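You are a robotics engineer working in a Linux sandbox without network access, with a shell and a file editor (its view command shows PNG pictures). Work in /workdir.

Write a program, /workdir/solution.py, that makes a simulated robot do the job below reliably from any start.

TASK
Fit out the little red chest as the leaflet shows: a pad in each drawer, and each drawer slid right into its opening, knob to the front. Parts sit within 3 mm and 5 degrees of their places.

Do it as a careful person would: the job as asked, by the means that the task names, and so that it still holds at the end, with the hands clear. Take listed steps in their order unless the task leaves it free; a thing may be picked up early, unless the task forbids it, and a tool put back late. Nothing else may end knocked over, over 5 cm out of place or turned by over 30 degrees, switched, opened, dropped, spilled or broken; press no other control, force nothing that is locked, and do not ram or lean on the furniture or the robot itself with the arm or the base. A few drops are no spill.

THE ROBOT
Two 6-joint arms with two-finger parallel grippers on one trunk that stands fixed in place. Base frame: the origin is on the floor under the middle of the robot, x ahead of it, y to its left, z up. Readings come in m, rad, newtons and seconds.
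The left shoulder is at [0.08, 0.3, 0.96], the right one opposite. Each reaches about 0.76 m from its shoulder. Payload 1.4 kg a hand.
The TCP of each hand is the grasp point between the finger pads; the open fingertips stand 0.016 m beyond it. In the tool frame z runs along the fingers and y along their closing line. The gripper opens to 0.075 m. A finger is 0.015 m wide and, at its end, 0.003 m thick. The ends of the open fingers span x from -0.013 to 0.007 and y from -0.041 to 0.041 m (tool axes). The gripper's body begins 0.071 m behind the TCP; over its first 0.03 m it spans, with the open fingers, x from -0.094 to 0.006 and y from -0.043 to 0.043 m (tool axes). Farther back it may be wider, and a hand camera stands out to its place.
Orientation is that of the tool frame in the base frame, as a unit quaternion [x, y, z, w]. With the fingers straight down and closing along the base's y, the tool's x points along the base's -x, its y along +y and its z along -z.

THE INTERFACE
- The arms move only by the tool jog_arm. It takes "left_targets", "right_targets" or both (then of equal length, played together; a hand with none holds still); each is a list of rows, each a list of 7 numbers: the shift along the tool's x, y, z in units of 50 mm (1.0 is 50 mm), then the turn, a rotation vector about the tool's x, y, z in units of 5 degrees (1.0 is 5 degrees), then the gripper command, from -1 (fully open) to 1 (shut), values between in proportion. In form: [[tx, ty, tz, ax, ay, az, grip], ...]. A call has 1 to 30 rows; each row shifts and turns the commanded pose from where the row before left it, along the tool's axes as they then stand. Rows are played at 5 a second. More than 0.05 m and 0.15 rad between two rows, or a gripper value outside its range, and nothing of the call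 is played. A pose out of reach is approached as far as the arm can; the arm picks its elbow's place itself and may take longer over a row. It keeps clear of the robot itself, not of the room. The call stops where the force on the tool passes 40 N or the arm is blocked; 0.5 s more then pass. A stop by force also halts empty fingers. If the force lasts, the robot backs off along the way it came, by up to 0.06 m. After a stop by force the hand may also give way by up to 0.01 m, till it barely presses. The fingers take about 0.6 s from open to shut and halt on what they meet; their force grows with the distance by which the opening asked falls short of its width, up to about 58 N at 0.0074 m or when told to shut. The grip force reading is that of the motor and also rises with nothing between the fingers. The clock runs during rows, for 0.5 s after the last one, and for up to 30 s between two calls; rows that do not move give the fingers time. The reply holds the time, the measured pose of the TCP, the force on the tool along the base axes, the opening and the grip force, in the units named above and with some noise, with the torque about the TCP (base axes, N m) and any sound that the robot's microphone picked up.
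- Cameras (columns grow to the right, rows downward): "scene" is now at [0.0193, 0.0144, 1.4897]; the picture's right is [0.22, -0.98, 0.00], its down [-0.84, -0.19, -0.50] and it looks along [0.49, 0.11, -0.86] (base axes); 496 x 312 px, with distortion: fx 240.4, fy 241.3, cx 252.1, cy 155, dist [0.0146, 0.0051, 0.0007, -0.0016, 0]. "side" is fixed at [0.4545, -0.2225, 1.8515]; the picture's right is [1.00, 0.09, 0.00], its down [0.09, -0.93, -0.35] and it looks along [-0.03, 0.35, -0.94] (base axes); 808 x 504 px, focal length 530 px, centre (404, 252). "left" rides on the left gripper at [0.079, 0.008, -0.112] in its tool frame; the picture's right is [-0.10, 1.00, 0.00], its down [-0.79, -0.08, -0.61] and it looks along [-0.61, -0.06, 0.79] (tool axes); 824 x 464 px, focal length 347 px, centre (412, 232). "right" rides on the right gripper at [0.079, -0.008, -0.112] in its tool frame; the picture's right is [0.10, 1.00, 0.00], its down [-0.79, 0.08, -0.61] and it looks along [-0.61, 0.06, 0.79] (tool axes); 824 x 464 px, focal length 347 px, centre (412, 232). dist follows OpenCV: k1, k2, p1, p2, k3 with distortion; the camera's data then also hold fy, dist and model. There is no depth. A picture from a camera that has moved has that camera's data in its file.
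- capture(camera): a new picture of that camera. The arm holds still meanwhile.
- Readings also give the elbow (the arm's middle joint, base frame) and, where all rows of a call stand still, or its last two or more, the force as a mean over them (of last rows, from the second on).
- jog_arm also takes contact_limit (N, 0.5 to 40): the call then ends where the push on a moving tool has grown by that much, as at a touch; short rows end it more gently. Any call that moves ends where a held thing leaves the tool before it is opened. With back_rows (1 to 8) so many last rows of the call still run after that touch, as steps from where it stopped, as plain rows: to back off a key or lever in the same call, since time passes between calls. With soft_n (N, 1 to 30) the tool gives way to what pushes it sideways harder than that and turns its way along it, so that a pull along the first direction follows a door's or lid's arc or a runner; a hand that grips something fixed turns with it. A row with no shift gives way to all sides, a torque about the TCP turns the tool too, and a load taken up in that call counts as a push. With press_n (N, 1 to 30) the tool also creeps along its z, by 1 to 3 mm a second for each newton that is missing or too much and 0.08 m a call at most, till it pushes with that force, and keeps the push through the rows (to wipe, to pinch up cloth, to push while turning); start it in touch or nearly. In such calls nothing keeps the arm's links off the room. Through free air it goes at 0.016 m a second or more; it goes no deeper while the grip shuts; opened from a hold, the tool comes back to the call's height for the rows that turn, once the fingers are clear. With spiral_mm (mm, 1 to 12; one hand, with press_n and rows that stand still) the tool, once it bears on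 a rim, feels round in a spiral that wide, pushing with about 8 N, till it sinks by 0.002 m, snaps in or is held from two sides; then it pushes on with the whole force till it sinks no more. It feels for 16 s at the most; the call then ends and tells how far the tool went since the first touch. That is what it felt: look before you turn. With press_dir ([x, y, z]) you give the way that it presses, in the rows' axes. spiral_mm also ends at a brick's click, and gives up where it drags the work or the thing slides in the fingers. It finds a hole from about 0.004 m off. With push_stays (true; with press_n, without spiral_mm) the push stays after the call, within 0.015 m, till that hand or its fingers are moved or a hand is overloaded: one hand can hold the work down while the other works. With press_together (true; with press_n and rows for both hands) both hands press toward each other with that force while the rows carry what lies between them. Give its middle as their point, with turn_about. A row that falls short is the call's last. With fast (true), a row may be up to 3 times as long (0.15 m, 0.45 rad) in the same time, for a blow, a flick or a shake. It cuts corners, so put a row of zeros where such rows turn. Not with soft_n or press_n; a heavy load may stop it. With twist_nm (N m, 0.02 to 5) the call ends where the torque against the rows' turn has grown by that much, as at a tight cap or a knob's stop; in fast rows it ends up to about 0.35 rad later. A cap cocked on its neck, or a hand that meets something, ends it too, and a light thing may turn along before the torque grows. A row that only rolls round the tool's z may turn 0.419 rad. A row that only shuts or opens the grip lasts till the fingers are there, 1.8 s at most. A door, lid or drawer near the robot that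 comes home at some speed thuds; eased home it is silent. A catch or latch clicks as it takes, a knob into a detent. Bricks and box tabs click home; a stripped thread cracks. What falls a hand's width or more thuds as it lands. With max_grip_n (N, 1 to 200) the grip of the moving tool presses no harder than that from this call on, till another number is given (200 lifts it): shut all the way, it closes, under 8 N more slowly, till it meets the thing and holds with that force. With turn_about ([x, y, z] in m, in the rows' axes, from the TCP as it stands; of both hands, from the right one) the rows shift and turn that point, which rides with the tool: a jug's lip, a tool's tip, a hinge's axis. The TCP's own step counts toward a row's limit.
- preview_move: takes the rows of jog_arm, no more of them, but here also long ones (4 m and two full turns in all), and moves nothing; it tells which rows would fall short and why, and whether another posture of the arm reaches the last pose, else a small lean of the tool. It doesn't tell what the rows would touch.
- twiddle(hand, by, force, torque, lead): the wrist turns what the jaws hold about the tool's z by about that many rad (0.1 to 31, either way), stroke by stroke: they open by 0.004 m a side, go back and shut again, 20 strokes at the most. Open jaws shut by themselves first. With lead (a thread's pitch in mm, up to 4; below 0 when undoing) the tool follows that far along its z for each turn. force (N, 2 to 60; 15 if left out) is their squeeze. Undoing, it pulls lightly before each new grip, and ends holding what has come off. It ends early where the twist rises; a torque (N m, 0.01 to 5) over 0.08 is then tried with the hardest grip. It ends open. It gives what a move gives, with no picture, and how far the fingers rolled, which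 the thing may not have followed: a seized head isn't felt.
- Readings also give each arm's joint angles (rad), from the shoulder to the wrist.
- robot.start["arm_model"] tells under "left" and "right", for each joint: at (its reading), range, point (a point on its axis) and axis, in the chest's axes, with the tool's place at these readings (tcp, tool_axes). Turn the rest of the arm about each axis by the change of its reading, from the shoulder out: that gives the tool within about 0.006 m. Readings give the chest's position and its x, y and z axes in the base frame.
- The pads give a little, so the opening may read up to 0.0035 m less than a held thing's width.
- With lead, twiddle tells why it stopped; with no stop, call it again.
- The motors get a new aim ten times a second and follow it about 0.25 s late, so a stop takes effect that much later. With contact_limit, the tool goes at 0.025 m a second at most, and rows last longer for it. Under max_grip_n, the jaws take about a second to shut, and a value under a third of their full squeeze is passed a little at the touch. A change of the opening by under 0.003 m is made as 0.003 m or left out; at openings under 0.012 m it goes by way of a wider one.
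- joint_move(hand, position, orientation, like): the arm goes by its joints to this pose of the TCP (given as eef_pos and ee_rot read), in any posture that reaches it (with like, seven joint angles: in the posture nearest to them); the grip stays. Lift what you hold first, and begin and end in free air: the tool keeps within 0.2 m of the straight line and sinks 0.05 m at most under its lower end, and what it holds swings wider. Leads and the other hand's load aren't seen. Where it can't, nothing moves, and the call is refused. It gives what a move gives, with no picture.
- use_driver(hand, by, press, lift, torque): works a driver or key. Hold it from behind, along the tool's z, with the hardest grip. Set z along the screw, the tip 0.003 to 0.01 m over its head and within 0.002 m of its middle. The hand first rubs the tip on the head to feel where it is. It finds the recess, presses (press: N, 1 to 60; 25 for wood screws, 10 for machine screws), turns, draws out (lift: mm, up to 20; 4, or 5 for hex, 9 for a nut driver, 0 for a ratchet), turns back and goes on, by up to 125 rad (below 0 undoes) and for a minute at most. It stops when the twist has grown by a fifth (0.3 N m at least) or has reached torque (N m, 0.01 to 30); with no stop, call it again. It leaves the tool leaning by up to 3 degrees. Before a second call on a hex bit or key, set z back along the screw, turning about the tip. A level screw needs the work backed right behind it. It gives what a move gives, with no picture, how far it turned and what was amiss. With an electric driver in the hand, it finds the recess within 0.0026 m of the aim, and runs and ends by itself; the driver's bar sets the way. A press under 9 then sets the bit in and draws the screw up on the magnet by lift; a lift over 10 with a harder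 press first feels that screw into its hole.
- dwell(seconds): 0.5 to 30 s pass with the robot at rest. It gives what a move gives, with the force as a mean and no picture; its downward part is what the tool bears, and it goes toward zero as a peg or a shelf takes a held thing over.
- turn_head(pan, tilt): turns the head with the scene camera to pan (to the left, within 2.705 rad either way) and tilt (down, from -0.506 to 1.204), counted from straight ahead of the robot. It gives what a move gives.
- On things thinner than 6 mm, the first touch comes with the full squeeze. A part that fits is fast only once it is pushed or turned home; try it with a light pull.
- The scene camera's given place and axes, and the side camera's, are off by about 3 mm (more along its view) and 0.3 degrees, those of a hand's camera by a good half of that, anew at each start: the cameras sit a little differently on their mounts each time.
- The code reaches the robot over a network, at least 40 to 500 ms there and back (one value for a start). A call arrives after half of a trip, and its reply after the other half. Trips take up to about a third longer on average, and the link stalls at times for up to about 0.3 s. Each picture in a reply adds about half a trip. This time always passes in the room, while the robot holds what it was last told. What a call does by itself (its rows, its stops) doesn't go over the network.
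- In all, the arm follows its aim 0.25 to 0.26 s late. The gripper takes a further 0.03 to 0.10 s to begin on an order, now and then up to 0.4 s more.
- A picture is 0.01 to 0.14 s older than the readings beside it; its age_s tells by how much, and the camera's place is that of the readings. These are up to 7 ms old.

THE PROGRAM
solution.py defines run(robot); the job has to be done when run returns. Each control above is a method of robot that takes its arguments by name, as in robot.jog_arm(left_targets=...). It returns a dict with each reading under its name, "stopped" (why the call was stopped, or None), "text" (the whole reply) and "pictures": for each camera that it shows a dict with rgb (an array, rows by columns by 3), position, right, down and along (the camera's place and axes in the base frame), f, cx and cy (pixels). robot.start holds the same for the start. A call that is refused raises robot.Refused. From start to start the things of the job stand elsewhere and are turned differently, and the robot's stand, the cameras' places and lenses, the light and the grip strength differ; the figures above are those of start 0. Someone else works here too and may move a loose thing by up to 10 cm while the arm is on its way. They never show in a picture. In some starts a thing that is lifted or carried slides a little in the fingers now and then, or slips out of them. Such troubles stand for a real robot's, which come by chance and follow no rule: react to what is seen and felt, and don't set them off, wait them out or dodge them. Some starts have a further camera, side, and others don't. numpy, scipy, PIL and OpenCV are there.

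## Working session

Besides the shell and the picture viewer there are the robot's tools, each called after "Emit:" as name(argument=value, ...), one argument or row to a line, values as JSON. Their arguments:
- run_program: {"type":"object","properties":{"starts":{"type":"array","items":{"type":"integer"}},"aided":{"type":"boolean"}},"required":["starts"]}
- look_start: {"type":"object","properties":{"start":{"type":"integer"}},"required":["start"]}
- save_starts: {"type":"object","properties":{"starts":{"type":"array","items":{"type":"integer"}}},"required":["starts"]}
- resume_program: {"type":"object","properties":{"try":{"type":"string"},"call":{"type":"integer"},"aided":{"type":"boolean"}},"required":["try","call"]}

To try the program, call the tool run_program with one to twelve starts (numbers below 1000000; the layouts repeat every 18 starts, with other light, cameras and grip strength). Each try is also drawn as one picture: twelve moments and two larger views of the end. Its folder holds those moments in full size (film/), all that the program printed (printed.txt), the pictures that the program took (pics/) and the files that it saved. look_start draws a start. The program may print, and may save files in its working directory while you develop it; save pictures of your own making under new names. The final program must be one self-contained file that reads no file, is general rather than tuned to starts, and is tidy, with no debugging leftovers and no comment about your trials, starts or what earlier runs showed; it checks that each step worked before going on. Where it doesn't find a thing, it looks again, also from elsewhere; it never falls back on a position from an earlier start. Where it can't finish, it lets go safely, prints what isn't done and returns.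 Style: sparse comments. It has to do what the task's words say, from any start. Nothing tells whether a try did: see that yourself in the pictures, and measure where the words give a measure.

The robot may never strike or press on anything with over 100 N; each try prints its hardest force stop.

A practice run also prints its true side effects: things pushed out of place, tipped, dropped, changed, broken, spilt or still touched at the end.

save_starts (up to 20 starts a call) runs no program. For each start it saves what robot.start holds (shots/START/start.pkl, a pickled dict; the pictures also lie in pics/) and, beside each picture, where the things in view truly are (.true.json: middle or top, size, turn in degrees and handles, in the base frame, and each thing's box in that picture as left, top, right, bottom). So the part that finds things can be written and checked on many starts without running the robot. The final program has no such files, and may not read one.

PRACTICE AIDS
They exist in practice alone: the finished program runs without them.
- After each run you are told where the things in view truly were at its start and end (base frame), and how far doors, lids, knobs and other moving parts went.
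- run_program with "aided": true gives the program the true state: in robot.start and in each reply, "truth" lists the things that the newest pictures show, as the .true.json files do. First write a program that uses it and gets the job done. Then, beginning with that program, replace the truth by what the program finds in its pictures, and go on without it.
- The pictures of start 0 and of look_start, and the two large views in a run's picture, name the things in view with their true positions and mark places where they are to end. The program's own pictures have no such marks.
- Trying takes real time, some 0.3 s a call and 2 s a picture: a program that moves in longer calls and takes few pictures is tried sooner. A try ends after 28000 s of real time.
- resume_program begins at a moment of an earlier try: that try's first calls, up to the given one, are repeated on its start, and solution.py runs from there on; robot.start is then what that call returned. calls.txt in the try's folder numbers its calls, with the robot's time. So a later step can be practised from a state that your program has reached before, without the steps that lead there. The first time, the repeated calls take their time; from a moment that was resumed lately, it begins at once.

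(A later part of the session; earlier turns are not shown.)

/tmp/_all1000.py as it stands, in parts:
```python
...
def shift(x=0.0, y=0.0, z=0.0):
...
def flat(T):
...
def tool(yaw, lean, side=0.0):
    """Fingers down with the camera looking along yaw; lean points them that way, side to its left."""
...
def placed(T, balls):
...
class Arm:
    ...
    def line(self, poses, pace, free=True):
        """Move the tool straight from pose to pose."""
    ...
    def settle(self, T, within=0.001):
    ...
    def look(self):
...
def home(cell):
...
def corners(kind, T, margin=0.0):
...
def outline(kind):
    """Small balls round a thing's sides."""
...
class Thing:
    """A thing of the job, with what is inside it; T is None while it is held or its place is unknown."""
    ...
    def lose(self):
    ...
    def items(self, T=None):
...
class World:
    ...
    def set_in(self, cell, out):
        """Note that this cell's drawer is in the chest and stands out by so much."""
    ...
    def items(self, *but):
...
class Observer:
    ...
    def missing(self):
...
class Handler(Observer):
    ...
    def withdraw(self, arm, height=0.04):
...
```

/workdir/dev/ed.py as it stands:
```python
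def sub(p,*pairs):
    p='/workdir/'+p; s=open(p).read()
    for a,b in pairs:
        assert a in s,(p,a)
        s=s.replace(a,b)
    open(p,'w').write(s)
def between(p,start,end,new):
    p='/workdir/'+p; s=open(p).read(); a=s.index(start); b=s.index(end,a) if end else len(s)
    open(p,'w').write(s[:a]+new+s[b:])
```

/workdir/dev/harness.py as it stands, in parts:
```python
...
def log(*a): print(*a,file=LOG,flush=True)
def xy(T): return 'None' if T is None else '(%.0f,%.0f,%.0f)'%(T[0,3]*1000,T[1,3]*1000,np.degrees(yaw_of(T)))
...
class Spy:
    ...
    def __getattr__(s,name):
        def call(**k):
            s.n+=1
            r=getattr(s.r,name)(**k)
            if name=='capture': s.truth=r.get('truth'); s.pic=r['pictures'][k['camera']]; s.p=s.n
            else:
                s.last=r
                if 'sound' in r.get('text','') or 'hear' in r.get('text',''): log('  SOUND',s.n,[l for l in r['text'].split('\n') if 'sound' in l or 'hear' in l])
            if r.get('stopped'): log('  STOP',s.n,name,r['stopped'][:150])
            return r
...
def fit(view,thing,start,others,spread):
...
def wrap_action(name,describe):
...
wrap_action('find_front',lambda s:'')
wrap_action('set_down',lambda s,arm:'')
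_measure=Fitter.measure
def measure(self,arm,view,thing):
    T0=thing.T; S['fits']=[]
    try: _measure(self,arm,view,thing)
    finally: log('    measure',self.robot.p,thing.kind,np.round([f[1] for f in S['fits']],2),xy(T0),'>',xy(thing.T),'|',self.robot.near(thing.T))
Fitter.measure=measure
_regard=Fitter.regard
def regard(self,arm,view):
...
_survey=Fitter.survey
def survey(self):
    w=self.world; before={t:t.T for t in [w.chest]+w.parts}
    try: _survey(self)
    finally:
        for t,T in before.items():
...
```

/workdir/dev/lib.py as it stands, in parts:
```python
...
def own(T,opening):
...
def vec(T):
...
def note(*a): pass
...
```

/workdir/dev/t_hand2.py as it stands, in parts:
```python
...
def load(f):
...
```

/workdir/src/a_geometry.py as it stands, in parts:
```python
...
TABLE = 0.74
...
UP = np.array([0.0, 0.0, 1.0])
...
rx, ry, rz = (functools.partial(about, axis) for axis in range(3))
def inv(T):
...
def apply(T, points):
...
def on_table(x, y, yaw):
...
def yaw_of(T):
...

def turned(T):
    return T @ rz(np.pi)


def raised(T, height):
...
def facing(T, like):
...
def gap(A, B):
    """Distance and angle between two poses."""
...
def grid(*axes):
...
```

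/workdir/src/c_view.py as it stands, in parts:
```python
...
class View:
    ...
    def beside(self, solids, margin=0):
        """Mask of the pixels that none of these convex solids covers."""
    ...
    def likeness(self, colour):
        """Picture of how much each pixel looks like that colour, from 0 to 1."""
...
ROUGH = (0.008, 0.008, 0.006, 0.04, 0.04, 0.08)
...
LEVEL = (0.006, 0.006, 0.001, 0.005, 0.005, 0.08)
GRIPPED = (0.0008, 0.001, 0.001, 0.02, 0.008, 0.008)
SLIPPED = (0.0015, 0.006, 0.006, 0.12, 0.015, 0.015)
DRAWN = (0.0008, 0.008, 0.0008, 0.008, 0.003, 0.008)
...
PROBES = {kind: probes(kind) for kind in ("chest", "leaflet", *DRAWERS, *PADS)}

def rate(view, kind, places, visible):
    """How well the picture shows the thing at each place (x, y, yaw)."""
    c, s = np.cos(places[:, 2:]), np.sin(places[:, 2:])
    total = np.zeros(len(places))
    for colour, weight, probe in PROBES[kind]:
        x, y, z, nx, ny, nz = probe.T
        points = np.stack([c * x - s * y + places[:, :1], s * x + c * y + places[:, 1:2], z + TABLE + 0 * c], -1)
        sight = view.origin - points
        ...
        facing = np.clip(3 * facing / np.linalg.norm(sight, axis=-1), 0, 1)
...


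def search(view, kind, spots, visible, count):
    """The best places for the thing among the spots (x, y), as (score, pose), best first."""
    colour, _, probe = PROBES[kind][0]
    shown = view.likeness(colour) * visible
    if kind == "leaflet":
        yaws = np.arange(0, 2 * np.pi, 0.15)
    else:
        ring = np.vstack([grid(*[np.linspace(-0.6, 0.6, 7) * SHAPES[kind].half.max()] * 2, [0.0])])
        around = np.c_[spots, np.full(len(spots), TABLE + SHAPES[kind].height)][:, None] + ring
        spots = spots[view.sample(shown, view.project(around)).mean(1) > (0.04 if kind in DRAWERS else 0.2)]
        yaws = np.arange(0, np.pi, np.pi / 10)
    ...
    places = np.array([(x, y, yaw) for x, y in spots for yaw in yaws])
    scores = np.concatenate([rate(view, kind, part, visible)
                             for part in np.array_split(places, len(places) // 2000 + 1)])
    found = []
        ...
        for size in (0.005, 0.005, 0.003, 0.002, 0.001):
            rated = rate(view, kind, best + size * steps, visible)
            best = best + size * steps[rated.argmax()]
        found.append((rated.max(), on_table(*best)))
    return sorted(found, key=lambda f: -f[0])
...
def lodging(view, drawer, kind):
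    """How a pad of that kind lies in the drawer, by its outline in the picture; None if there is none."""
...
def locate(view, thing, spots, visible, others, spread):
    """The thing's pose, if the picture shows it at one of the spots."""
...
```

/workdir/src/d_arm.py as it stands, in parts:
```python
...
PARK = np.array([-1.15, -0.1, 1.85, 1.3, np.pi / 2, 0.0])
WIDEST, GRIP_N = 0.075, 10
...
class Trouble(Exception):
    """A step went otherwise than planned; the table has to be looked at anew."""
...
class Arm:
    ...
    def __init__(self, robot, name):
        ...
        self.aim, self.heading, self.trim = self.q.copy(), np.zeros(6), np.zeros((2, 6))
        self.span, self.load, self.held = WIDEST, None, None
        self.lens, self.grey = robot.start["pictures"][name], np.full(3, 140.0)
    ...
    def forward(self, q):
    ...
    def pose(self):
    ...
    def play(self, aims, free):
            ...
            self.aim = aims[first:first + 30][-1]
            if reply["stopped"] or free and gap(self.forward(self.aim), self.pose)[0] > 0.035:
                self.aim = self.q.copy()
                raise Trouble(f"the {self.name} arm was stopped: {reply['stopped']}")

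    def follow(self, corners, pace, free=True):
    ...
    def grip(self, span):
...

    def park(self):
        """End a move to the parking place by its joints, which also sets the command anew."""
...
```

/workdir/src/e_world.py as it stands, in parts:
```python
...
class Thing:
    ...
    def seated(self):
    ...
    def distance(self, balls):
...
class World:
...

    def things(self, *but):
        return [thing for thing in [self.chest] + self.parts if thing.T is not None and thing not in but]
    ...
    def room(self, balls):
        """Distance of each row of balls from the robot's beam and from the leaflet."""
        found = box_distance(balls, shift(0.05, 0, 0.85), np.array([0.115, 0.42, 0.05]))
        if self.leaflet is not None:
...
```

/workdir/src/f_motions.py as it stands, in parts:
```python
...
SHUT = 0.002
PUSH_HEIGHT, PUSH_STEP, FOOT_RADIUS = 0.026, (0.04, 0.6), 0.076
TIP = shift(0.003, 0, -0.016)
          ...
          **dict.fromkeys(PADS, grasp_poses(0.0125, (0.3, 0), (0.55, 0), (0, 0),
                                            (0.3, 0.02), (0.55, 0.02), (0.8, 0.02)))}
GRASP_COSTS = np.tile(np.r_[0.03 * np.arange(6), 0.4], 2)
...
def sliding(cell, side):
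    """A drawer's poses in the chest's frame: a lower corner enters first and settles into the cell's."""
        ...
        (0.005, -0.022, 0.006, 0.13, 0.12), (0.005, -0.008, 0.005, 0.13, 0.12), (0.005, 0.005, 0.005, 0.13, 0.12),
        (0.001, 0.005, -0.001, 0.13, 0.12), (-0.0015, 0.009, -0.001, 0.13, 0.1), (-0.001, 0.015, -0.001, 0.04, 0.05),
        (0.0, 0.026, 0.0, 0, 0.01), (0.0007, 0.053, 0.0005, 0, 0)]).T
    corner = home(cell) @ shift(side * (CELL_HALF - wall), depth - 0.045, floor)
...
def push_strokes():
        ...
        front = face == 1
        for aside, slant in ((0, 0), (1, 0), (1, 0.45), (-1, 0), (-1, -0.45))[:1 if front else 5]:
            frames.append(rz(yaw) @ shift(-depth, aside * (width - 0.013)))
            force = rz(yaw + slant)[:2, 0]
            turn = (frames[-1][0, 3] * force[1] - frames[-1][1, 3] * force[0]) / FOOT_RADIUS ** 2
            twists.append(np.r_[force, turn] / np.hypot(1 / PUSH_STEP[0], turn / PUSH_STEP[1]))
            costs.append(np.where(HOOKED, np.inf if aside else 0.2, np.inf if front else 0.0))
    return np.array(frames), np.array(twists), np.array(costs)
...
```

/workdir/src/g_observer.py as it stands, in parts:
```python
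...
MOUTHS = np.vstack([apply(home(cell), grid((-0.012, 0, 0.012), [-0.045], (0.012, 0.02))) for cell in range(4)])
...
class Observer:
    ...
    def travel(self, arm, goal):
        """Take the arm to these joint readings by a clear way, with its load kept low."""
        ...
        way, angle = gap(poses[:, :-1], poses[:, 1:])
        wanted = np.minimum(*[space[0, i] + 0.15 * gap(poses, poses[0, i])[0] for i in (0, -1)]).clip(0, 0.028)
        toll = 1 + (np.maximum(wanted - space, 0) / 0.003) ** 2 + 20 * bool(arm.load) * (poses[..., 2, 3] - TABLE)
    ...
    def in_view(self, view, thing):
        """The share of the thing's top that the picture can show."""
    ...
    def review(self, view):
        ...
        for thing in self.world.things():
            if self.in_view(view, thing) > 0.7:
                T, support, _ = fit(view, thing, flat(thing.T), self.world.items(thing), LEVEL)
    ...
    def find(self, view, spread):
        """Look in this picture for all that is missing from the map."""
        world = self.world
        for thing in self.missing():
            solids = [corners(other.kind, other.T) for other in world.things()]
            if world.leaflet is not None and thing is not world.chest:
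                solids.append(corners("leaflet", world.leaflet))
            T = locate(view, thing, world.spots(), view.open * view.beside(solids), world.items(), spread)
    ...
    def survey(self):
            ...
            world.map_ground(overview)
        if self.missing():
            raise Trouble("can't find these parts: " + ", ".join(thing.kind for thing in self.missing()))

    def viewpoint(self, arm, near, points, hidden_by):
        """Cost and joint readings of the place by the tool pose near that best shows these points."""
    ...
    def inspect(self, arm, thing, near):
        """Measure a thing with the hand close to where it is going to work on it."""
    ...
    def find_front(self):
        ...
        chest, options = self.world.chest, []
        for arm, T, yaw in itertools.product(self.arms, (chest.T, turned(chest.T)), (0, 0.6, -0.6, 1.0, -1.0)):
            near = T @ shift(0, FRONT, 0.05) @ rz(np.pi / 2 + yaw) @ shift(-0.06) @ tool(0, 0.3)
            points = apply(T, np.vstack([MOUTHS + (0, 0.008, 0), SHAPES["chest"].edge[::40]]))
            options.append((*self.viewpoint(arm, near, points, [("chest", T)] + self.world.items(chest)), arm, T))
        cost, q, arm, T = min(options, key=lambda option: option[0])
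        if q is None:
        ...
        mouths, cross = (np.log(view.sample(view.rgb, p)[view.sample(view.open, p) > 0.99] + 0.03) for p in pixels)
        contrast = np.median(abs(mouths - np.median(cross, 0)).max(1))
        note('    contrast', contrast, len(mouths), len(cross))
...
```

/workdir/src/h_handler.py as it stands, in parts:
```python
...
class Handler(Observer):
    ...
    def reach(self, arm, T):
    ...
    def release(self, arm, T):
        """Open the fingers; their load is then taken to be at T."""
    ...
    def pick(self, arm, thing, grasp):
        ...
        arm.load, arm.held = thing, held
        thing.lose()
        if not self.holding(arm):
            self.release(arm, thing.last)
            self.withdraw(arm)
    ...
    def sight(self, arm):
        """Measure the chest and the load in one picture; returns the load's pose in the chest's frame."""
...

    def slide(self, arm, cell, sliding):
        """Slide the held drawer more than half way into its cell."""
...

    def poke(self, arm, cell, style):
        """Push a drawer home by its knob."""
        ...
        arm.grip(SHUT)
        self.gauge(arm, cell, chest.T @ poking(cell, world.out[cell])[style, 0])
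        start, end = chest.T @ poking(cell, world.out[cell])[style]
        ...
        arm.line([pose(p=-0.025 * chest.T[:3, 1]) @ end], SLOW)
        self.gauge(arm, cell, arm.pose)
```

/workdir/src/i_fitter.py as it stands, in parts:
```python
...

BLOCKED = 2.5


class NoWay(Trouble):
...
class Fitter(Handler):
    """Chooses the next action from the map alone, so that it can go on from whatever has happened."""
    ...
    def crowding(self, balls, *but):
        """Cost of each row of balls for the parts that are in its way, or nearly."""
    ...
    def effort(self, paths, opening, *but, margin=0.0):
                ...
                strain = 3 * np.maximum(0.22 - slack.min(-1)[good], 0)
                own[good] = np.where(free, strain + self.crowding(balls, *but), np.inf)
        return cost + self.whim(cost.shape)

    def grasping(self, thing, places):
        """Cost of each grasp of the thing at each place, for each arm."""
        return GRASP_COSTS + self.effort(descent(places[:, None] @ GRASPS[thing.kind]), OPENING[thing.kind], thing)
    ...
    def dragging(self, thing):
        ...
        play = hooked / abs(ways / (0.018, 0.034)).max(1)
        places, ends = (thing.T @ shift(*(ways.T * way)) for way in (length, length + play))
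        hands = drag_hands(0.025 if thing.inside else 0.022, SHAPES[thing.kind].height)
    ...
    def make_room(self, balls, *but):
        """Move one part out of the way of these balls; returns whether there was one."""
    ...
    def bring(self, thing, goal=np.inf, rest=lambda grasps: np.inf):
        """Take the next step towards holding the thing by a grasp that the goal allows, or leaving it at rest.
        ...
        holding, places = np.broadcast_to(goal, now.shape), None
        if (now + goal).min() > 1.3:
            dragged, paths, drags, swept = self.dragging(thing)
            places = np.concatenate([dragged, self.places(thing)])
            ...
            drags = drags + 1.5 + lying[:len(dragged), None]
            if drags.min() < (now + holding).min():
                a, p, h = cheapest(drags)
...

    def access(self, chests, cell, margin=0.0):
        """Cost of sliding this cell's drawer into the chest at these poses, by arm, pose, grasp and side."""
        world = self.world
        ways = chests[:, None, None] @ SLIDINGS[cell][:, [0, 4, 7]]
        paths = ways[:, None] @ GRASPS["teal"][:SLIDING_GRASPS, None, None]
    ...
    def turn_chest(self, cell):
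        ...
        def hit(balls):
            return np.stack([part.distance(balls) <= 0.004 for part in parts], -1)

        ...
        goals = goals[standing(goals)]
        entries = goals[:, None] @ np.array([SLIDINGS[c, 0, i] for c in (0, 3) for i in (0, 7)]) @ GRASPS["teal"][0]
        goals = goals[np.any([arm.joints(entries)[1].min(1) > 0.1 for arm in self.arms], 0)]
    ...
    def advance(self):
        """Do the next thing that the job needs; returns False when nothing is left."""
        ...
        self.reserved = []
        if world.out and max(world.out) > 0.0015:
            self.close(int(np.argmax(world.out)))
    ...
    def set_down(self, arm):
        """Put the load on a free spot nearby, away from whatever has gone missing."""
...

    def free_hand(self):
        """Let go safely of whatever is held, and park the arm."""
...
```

```bash
cd /workdir/dev; cp -r ../src ../src_bak020; python - <<'E'
from ed import *
# push model, pad grasps
sub('src/f_motions.py',
 ("(0.04, 0.6), 0.076","(0.04, 0.6), 0.068"),
 ("(0.3, 0.02), (0.55, 0.02), (0.8, 0.02)))}","(0.72, 0), (0.3, 0.015), (0.55, 0.015)))}"),
 ("""        for aside, slant in ((0, 0), (1, 0), (1, 0.45), (-1, 0), (-1, -0.45))[:1 if front else 5]:
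            frames.append(rz(yaw) @ shift(-depth, aside * (width - 0.013)))
            force = rz(yaw + slant)[:2, 0]
            turn = (frames[-1][0, 3] * force[1] - frames[-1][1, 3] * force[0]) / FOOT_RADIUS ** 2
            twists.append(np.r_[force, turn] / np.hypot(1 / PUSH_STEP[0], turn / PUSH_STEP[1]))
""","""        for aside in np.array([0] if front else [0, 1, -1]) * (width - 0.011):
            frames.append(rz(yaw) @ shift(-depth, aside))
            turn = -aside / FOOT_RADIUS ** 2
            twists.append(np.r_[rz(yaw)[:2, 0], turn] / np.hypot(1 / PUSH_STEP[0], turn / PUSH_STEP[1]))
"""))
# beam, short rows, snags
sub('src/e_world.py',
 ("np.array([0.115, 0.42, 0.05]))","np.array([0.127, 0.43, 0.058]))"),
 ('''    def things(self, *but):''','''    def take_out(self, T):
        """Note that the drawer set in last stands on the table after all."""
        drawer = self.drawers[len(self.out) - 1]
        drawer.T, self.out, self.parts = T, self.out[:-1], self.parts + [drawer]
        self.chest.inside = self.chest.inside[:2 * len(self.out)]

    def things(self, *but):'''))
sub('src/d_arm.py',
 ("self.span, self.load, self.held = WIDEST, None, None","self.span, self.load, self.held, self.snags = WIDEST, None, None, []"),
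 ("""            if reply["stopped"] or free and gap(self.forward(self.aim), self.pose)[0] > 0.035:
                self.aim = self.q.copy()
                raise Trouble(f"the {self.name} arm was stopped: {reply['stopped']}")
""","""            astray = " short" in reply["text"] or free and gap(self.forward(self.aim), self.pose)[0] > 0.035
            if reply["stopped"] or astray:
                self.aim = self.q.copy()
                self.snags.append(self.pose)
                raise Trouble(f"the {self.name} arm was stopped: {reply['stopped'] or 'it fell short'}")
"""))
sub('src/i_fitter.py',
 ("""                own[good] = np.where(free, strain + self.crowding(balls, *but), np.inf)
""","""                own[good] = np.where(free, strain + self.crowding(balls, *but), np.inf)
            for snag in arm.snags:
                way, angle = gap(paths, snag)
                own += 0.3 * ((way < 0.03) & (angle < 0.2)).any(-1)
"""),
 ("for way in (length, length + play))","for way in (length, length + play + 0.01))"),
 ("return np.stack([part.distance(balls) <= 0.004 for part in parts], -1)","return np.array([part.distance(balls) <= 0.004 for part in parts], bool)"))
between('src/i_fitter.py','    def free_hand(self):',None,'''    def free_hands(self):
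        """Let go safely of whatever is held, and park the arms."""
        if arm := self.busy:
            if arm.load and not arm.empty():
                self.withdraw(arm, 0.02)
                self.set_down(arm)
            if self.missing() or self.setbacks > 1:
                self.withdraw(arm, max(TABLE + 0.14 - arm.pose[2, 3], 0.02))
        for arm in self.arms:
            if arm is self.busy or abs(arm.q - PARK).max() > 0.2:
                self.park(arm)

    def work(self):
        troubles = 0
        for _ in range(120):
            try:
                self.free_hands()
                if troubles > 20:
                    return
                self.survey()
                if not self.advance():
                    return
                self.setbacks = max(self.setbacks - 1, 0)
            except (Trouble, self.robot.Refused) as trouble:
                print("Looking again:", trouble)
                troubles += 1
                self.setbacks += 1
                if troubles > 24:
                    return

    def left_undone(self):
        world = self.world
        for cell, drawer in enumerate(world.drawers):
            if not drawer.seated():
                yield f"no pad is seated in the {drawer.kind} drawer"
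            if cell >= len(world.out) or world.out[cell] > FLUSH:
                yield f"the {drawer.kind} drawer isn't home in its opening"


def run(robot):
    fitter = Fitter(robot)
    fitter.work()
    with contextlib.suppress(Trouble, robot.Refused):
        fitter.free_hands()
    undone = "; ".join(fitter.left_undone())
    print(f"Not done: {undone}" if undone else "Each drawer has its pad and is home")
''')
sub('src/i_fitter.py',("BLOCKED = 2.5\n","BLOCKED, FLUSH = 2.5, 0.0015\n"),("max(world.out) > 0.0015","max(world.out) > FLUSH"))
sub('src/d_arm.py',('''    def park(self):''','''    def empty(self):
        """Shut the fingers to feel whether the load has slipped out."""
        self.grip(0.0)
        if self.opening < SHUT:
            self.load.last, self.load = flat(self.pose @ self.held), None
        return self.load is None

    def park(self):'''))
sub('dev/harness.py',("            if r.get('stopped'):","            if ' short' in r.get('text',''): log('  SHORT',s.n,[l[:200] for l in r['text'].split('\\n') if ' short' in l])\n            if r.get('stopped'):"))
E
grep -n "world.leaflet\|def head_view" ../src/*.py | head -3; python - <<'E'
import pickle
d=pickle.load(open('/workdir/shots/0/start.pkl','rb')); print(d['text'][:1500])
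E
```

```text
../src/g_observer.py:66:    def head_view(self, pan, tilt):
../src/g_observer.py:99:            if world.leaflet is not None and thing is not world.chest:
../src/g_observer.py:100:                solids.append(corners("leaflet", world.leaflet))
clock: 0.0
left_eef_pos: [0.3065, 0.3047, 1.0163]
left_ee_rot: [0.0, 1.0, 0.003, -0.002]
left_force: [-0.4, 0.7, -0.2]
left_torque: [-0.02, 0.03, 0.06]
left_opening: 0.0749
left_finger_force: 0.0
left_joint angles: [-0.014, 0.08, 0.0, 1.599, 1.466, 1.576, -0.014]
left_elbow: [0.1008, 0.3008, 1.223]
right_eef_pos: [0.3078, -0.3787, 0.9832]
right_ee_rot: [0.002, 1.0, -0.005, -0.004]
right_force: [0.3, 0.0, 0.1]
right_torque: [0.01, 0.02, 0.0]
right_opening: 0.0749
right_finger_force: 0.1
right_joint angles: [-0.258, 0.119, 0.0, 1.688, 1.34, 1.581, -0.255]
right_elbow: [0.1101, -0.3129, 1.222]
chest position: [-0.0, -0.0001, 0.96]
chest axes: [[1.0, 0.0, 0.0], [0.0, 1.0, 0.0], [0.0, 0.0, 1.0]]
head pan, tilt: [0.216, 1.044]
```

```bash
cd /workdir/dev; python - <<'E'
from ed import *
sub('src/f_motions.py',
 ("""(-0.001, 0.015, -0.001, 0.04, 0.05),
        (0.0, 0.026, 0.0, 0, 0.01), (0.0007, 0.053, 0.0005, 0, 0)]).T""","""(-0.001, 0.015, -0.001, 0.04, 0.05),
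        (0.0007, 0.053, 0.0003, 0, 0)]).T"""))
sub('src/i_fitter.py',("SLIDINGS[cell][:, [0, 4, 7]]","SLIDINGS[cell][:, [0, 4, -1]]"),("for i in (0, 7)])","for i in (0, -1)])"),
 ("        if (now + goal).min() > 1.3:\n            dragged,","        if (now + goal).min() > 1.3:\n            dragged,"),
 ("            if drags.min() < (now + holding).min():","            if drags.min() < (now + holding).min() and not thing.askew():"),
 ("""        if world.out and max(world.out) > FLUSH:""","""        if fallen := [part for part in world.parts if part.askew()]:
            self.level(fallen[0])
        elif world.out and max(world.out) > FLUSH:"""),
 ("""    def access(self,""","""    def level(self, part):
        \"\"\"Work towards a fallen part lying flat: lift it off, or take away what it leans on.\"\"\"
        if self.grasping(part, part.T[None]).min() < BLOCKED:
            self.bring(part, rest=lambda grasps: 0.0)
        elif not self.make_room(placed(part.T, outline(part.kind) + (0, 0, 0, 0.006)), part):
            part.lose()
            raise NoWay(f"no way to lift the {part.kind} part")

    def access(self,"""))
between('src/h_handler.py','    def slide(self','    def poke(self','''    def guide(self, arm, stage):
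        """Lead the held drawer through these poses in the chest's frame; returns how far its back is off."""
        arm.line(self.world.chest.T @ stage @ inv(arm.held), CREEP, False)
        return ((self.sight(arm) - stage[-1]) @ (0, 0.045, 0, 1))[:3]

    def slide(self, arm, cell, sliding):
        """Slide the held drawer half way into its cell."""
        world, chest = self.world, self.world.chest
        self.regard(arm, self.inspect(arm, chest, chest.T @ sliding[0] @ inv(arm.held)))
        self.reach(arm, chest.T @ sliding[0] @ inv(arm.held))
        try:
            self.sight(arm)
            arm.line(chest.T @ sliding[1:2] @ inv(arm.held), CREEP, False)
            arm.settle(chest.T @ sliding[1] @ inv(arm.held))
            self.sight(arm)
            miss = self.guide(arm, sliding[2:-1])
            note('    miss', np.round(miss * 1000, 1))
            if np.linalg.norm(miss) > 0.008:
                self.front_known = cell > 0
                raise Trouble(f"the {arm.load.kind} drawer missed its opening")
            to_go = (sliding[-1] - sliding[-2])[1, 3] - miss[1]
            for _ in range(4):
                if to_go > 0.007:
                    step = min(to_go + 0.002, 0.025)
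                    miss = self.guide(arm, sliding[-1:] @ shift(y=step - to_go))
                    to_go -= step + miss[1]
                    note('    miss', np.round(miss * 1000, 1), 'to go %.0f' % (1000 * to_go))
            if to_go > 0.02 or np.hypot(miss[0], miss[2]) > 0.006:
                raise Trouble(f"the {arm.load.kind} drawer jams in its opening")
        except Trouble:
            depth = (inv(sliding[0]) @ inv(chest.T) @ arm.pose @ arm.held)[1, 3]
            arm.line([pose(p=-depth * chest.T[:3, 1]) @ arm.pose], 2 * CREEP, False)
            raise
        self.release(arm, None)
        world.set_in(cell, (home(cell) - sliding[-1])[1, 3] + to_go)
        arm.line([raised(arm.pose, 0.012), pose(p=0.03 * UP - 0.02 * chest.T[:3, 1]) @ arm.pose], SLOW)

    def gauge(self, arm, near):
        """Measure how far the drawers in the chest stand out."""
        world, chest = self.world, self.world.chest
        view = self.inspect(arm, chest, near)
        for i, drawer in enumerate(world.drawers[:len(world.out)]):
            others = [item for item in chest.items() if item[0] not in (drawer.kind, *PADS)]
            T, support, _ = fit(view, drawer, chest.T @ home(i) @ shift(y=-world.out[i]), others, DRAWN)
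            if support > 0.3:
                world.set_in(i, -(inv(chest.T @ home(i)) @ T)[1, 3])
            elif world.out[i] > 0.02 and i == len(world.out) - 1:
                T = locate(view, drawer, world.spots(), view.open, others, ROUGH)
                if T is not None and not Thing.askew(T):
                    world.take_out(flat(T))
                    raise Trouble(f"the {drawer.kind} drawer has fallen out of its opening")

''')
sub('src/h_handler.py',("self.gauge(arm, cell, chest.T","self.gauge(arm, chest.T"),("self.gauge(arm, cell, arm.pose)","self.gauge(arm, arm.pose)"),("Thing.askew(T)","askew(T)"))
sub('src/i_fitter.py',("thing.askew()","askew(thing.T)"),("part.askew()","askew(part.T)"))
sub('src/a_geometry.py',('''def turned(T):''','''def askew(T):
    """Whether a thing at T lies on something else than the table."""
    return T[2, 2] < np.cos(0.13) or T[2, 3] > TABLE + 0.013


def turned(T):'''))
# perched search
sub('src/c_view.py',
 ('''def rate(view, kind, places, visible):
    """How well the picture shows the thing at each place (x, y, yaw)."""''','''def rate(view, kind, places, visible, perch=pose()):
    """How well the picture shows the thing at each place (x, y, yaw), lifted and tilted by perch."""'''),
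 ("        x, y, z, nx, ny, nz = probe.T\n","        (x, y, z), (nx, ny, nz) = apply(perch, probe[:, :3]).T, perch[:3, :3] @ probe[:, 3:].T\n"),
 ("def search(view, kind, spots, visible, count):","def search(view, kind, spots, visible, count, perch=pose()):"),
 ("    colour, _, probe = PROBES[kind][0]\n    shown = view.likeness(colour) * visible\n","    shown = view.likeness(PROBES[kind][0][0]) * visible\n"),
 ("""        ring = np.vstack([grid(*[np.linspace(-0.6, 0.6, 7) * SHAPES[kind].half.max()] * 2, [0.0])])
        around = np.c_[spots, np.full(len(spots), TABLE + SHAPES[kind].height)][:, None] + ring
""","""        top = grid(*[np.linspace(-0.6, 0.6, 7) * SHAPES[kind].half.max()] * 2, [SHAPES[kind].height + perch[2, 3]])
        around = np.c_[spots, np.full(len(spots), TABLE)][:, None] + top
"""),
 ("rate(view, kind, part, visible)","rate(view, kind, part, visible, perch)"),
 ("rate(view, kind, best + size * steps, visible)","rate(view, kind, best + size * steps, visible, perch)"),
 ("found.append((rated.max(), on_table(*best)))","found.append((rated.max(), on_table(*best) @ perch))"),
 ("GRIPPED = ","TILTED = (0.008, 0.008, 0.008, 0.15, 0.15, 0.1)\nGRIPPED = "))
open('/workdir/src/c_view.py','a').write('''

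def locate_fallen(view, thing, spot, visible, others):
    """The pose of a part near the spot that lies on another thing or leans against it, if one is shown."""
    (w, d), spots = SHAPES[thing.kind].half, spot + grid(*[np.linspace(-0.084, 0.084, 15)] * 2)
    perches = [shift(z=0.027), shift(z=0.091)]
    perches += [shift(z=d * np.sin(abs(tilt))) @ rx(tilt) for tilt in (-0.75, -0.5, -0.25, 0.25, 0.5, 0.75)]
    perches += [shift(z=w * np.sin(abs(tilt))) @ ry(tilt) for tilt in (-1.1, -0.7, 0.7, 1.1)]
    starts = [T for perch in perches for _, T in search(view, thing.kind, spots, visible, 1, perch)]
    fits = [fit(view, thing, facing(T, thing.last), others, TILTED) for T in starts]
    T, support, _ = max(fits, key=lambda f: f[1], default=(None, 0, None))
    return T if support > 0.5 else None
''')
sub('src/g_observer.py',
 ("            if self.in_view(view, thing) > 0.7:","            if self.in_view(view, thing) > 0.7 and not askew(thing.T):"),
 ("""        if self.missing():
            raise Trouble("can't find""","""        for thing in self.missing():
            self.seek(thing)
        if self.missing():
            raise Trouble("can't find"""),
 ("""            thing.lose()
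            raise Trouble(f"the {thing.kind} part isn't where it was")""","""            thing.lose()
            self.find_fallen(view, thing)
            raise Trouble(f"the {thing.kind} part isn't where it was")"""),
 ("""    def survey(self):""",'''    def find_fallen(self, view, thing):
        """Look in this picture from the hand for a part that has come down on another, or in its drawer."""
        world = self.world
        if thing is world.chest:
            return
        twins = [corners(*item) for item in world.items() if item[0] == thing.kind]
        thing.T = locate_fallen(view, thing, thing.last[:2, 3], view.open * view.beside(twins), world.items())
        for drawer, kind in zip(world.drawers, PADS):
            if kind == thing.kind and drawer.T is not None and not drawer.inside:
                if thing.T is not None and gap(drawer.T, thing.T)[0] < 0.035 and abs(drawer.T[:3, 1] @ thing.T[:3, 1]) > 0.8 \\
                        or thing.T is None and self.in_view(view, drawer) > 0.8:
                    place = lodging(view, drawer, kind)
                    if place is not None:
                        drawer.inside = [(kind, place)]
                        return world.parts.remove(thing)

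    def seek(self, thing):
        """Look with a hand where the head can't see well: where the thing was, behind the chest, near and far."""
        world = self.world
        spots = [T[:2, 3] * share for T, share in ((thing.last, 1), (world.chest.T, 1.15)) if T is not None]
        for spot in spots + list(grid((0.24, 0.55), (0.2, -0.2))):
            if thing not in self.missing():
                break
            points = grid(*np.linspace(spot - 0.06, spot + 0.06, 5).T, [TABLE + 0.02])
            _, q, arm = self.vantage(np.r_[spot, TABLE + 0.1], np.linspace(-2, 2, 7), points, world.items())
            if q is not None:
                self.travel(arm, q)
                view = arm.look()
                self.find(view, ROUGH)
                if thing.T is None and thing.last is not None and spot is spots[0]:
                    self.find_fallen(view, thing)

    def survey(self):'''),
 ("""    def measure(self,""",'''    def vantage(self, spot, yaws, points, hidden_by):
        """Cost, joint readings and arm of the best look at the points round a spot, along one of the yaws."""
        nears = pose(p=spot) @ rz(yaws) @ shift(-0.06) @ tool(0, 0.3)
        return min(((*self.viewpoint(arm, near, points, hidden_by), arm) for arm in self.arms for near in nears),
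                   key=lambda option: option[0])

    def measure(self,'''),
 ("""        for arm, T, yaw in itertools.product(self.arms, (chest.T, turned(chest.T)), (0, 0.6, -0.6, 1.0, -1.0)):
            near = T @ shift(0, FRONT, 0.05) @ rz(np.pi / 2 + yaw) @ shift(-0.06) @ tool(0, 0.3)
            points = apply(T, np.vstack([MOUTHS + (0, 0.008, 0), SHAPES["chest"].edge[::40]]))
            options.append((*self.viewpoint(arm, near, points, [("chest", T)] + self.world.items(chest)), arm, T))
""","""        for T in (chest.T, turned(chest.T)):
            yaws = yaw_of(T) + np.pi / 2 + np.array((0, 0.6, -0.6, 1.0, -1.0))
            points = apply(T, np.vstack([MOUTHS + (0, 0.008, 0), SHAPES["chest"].edge[::40]]))
            hidden_by = [("chest", T)] + self.world.items(chest)
            options.append((*self.vantage(apply(T, (0, FRONT, 0.05))[0], yaws, points, hidden_by), T))
"""),
 ("""        contrast = np.median""","""        if min(len(mouths), len(cross)) < 8:
            raise Trouble("too little of the chest's face is in view")
        contrast = np.median"""))
sub('dev/harness.py',("wrap_action('set_down'","wrap_action('seek',lambda s,t:f'{t.kind} last {xy(t.last)}')\nwrap_action('level',lambda s,t:f'{t.kind} {vec(t.T)}')\nwrap_action('set_down'"),
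 ("self.robot.near(thing.T))\nFitter.measure","self.robot.near(thing.T if thing.T is not None else T0))\nFitter.measure"))
E
bash plans.sh 0 1
```

```text
36
0:19 1:18 2:11 3:18 4:19 5:21 6:16 7:18 8:13 0:21 1:17 2:12 3:20 4:17 5:22 6:13 7:19 8:15 9:13 10:18 11:12 12:15 13:10 14:11 15:13 16:13 17:18 9:16 10:18 11:13 12:15 13:12 14:12 15:12 16:13 17:18 
```

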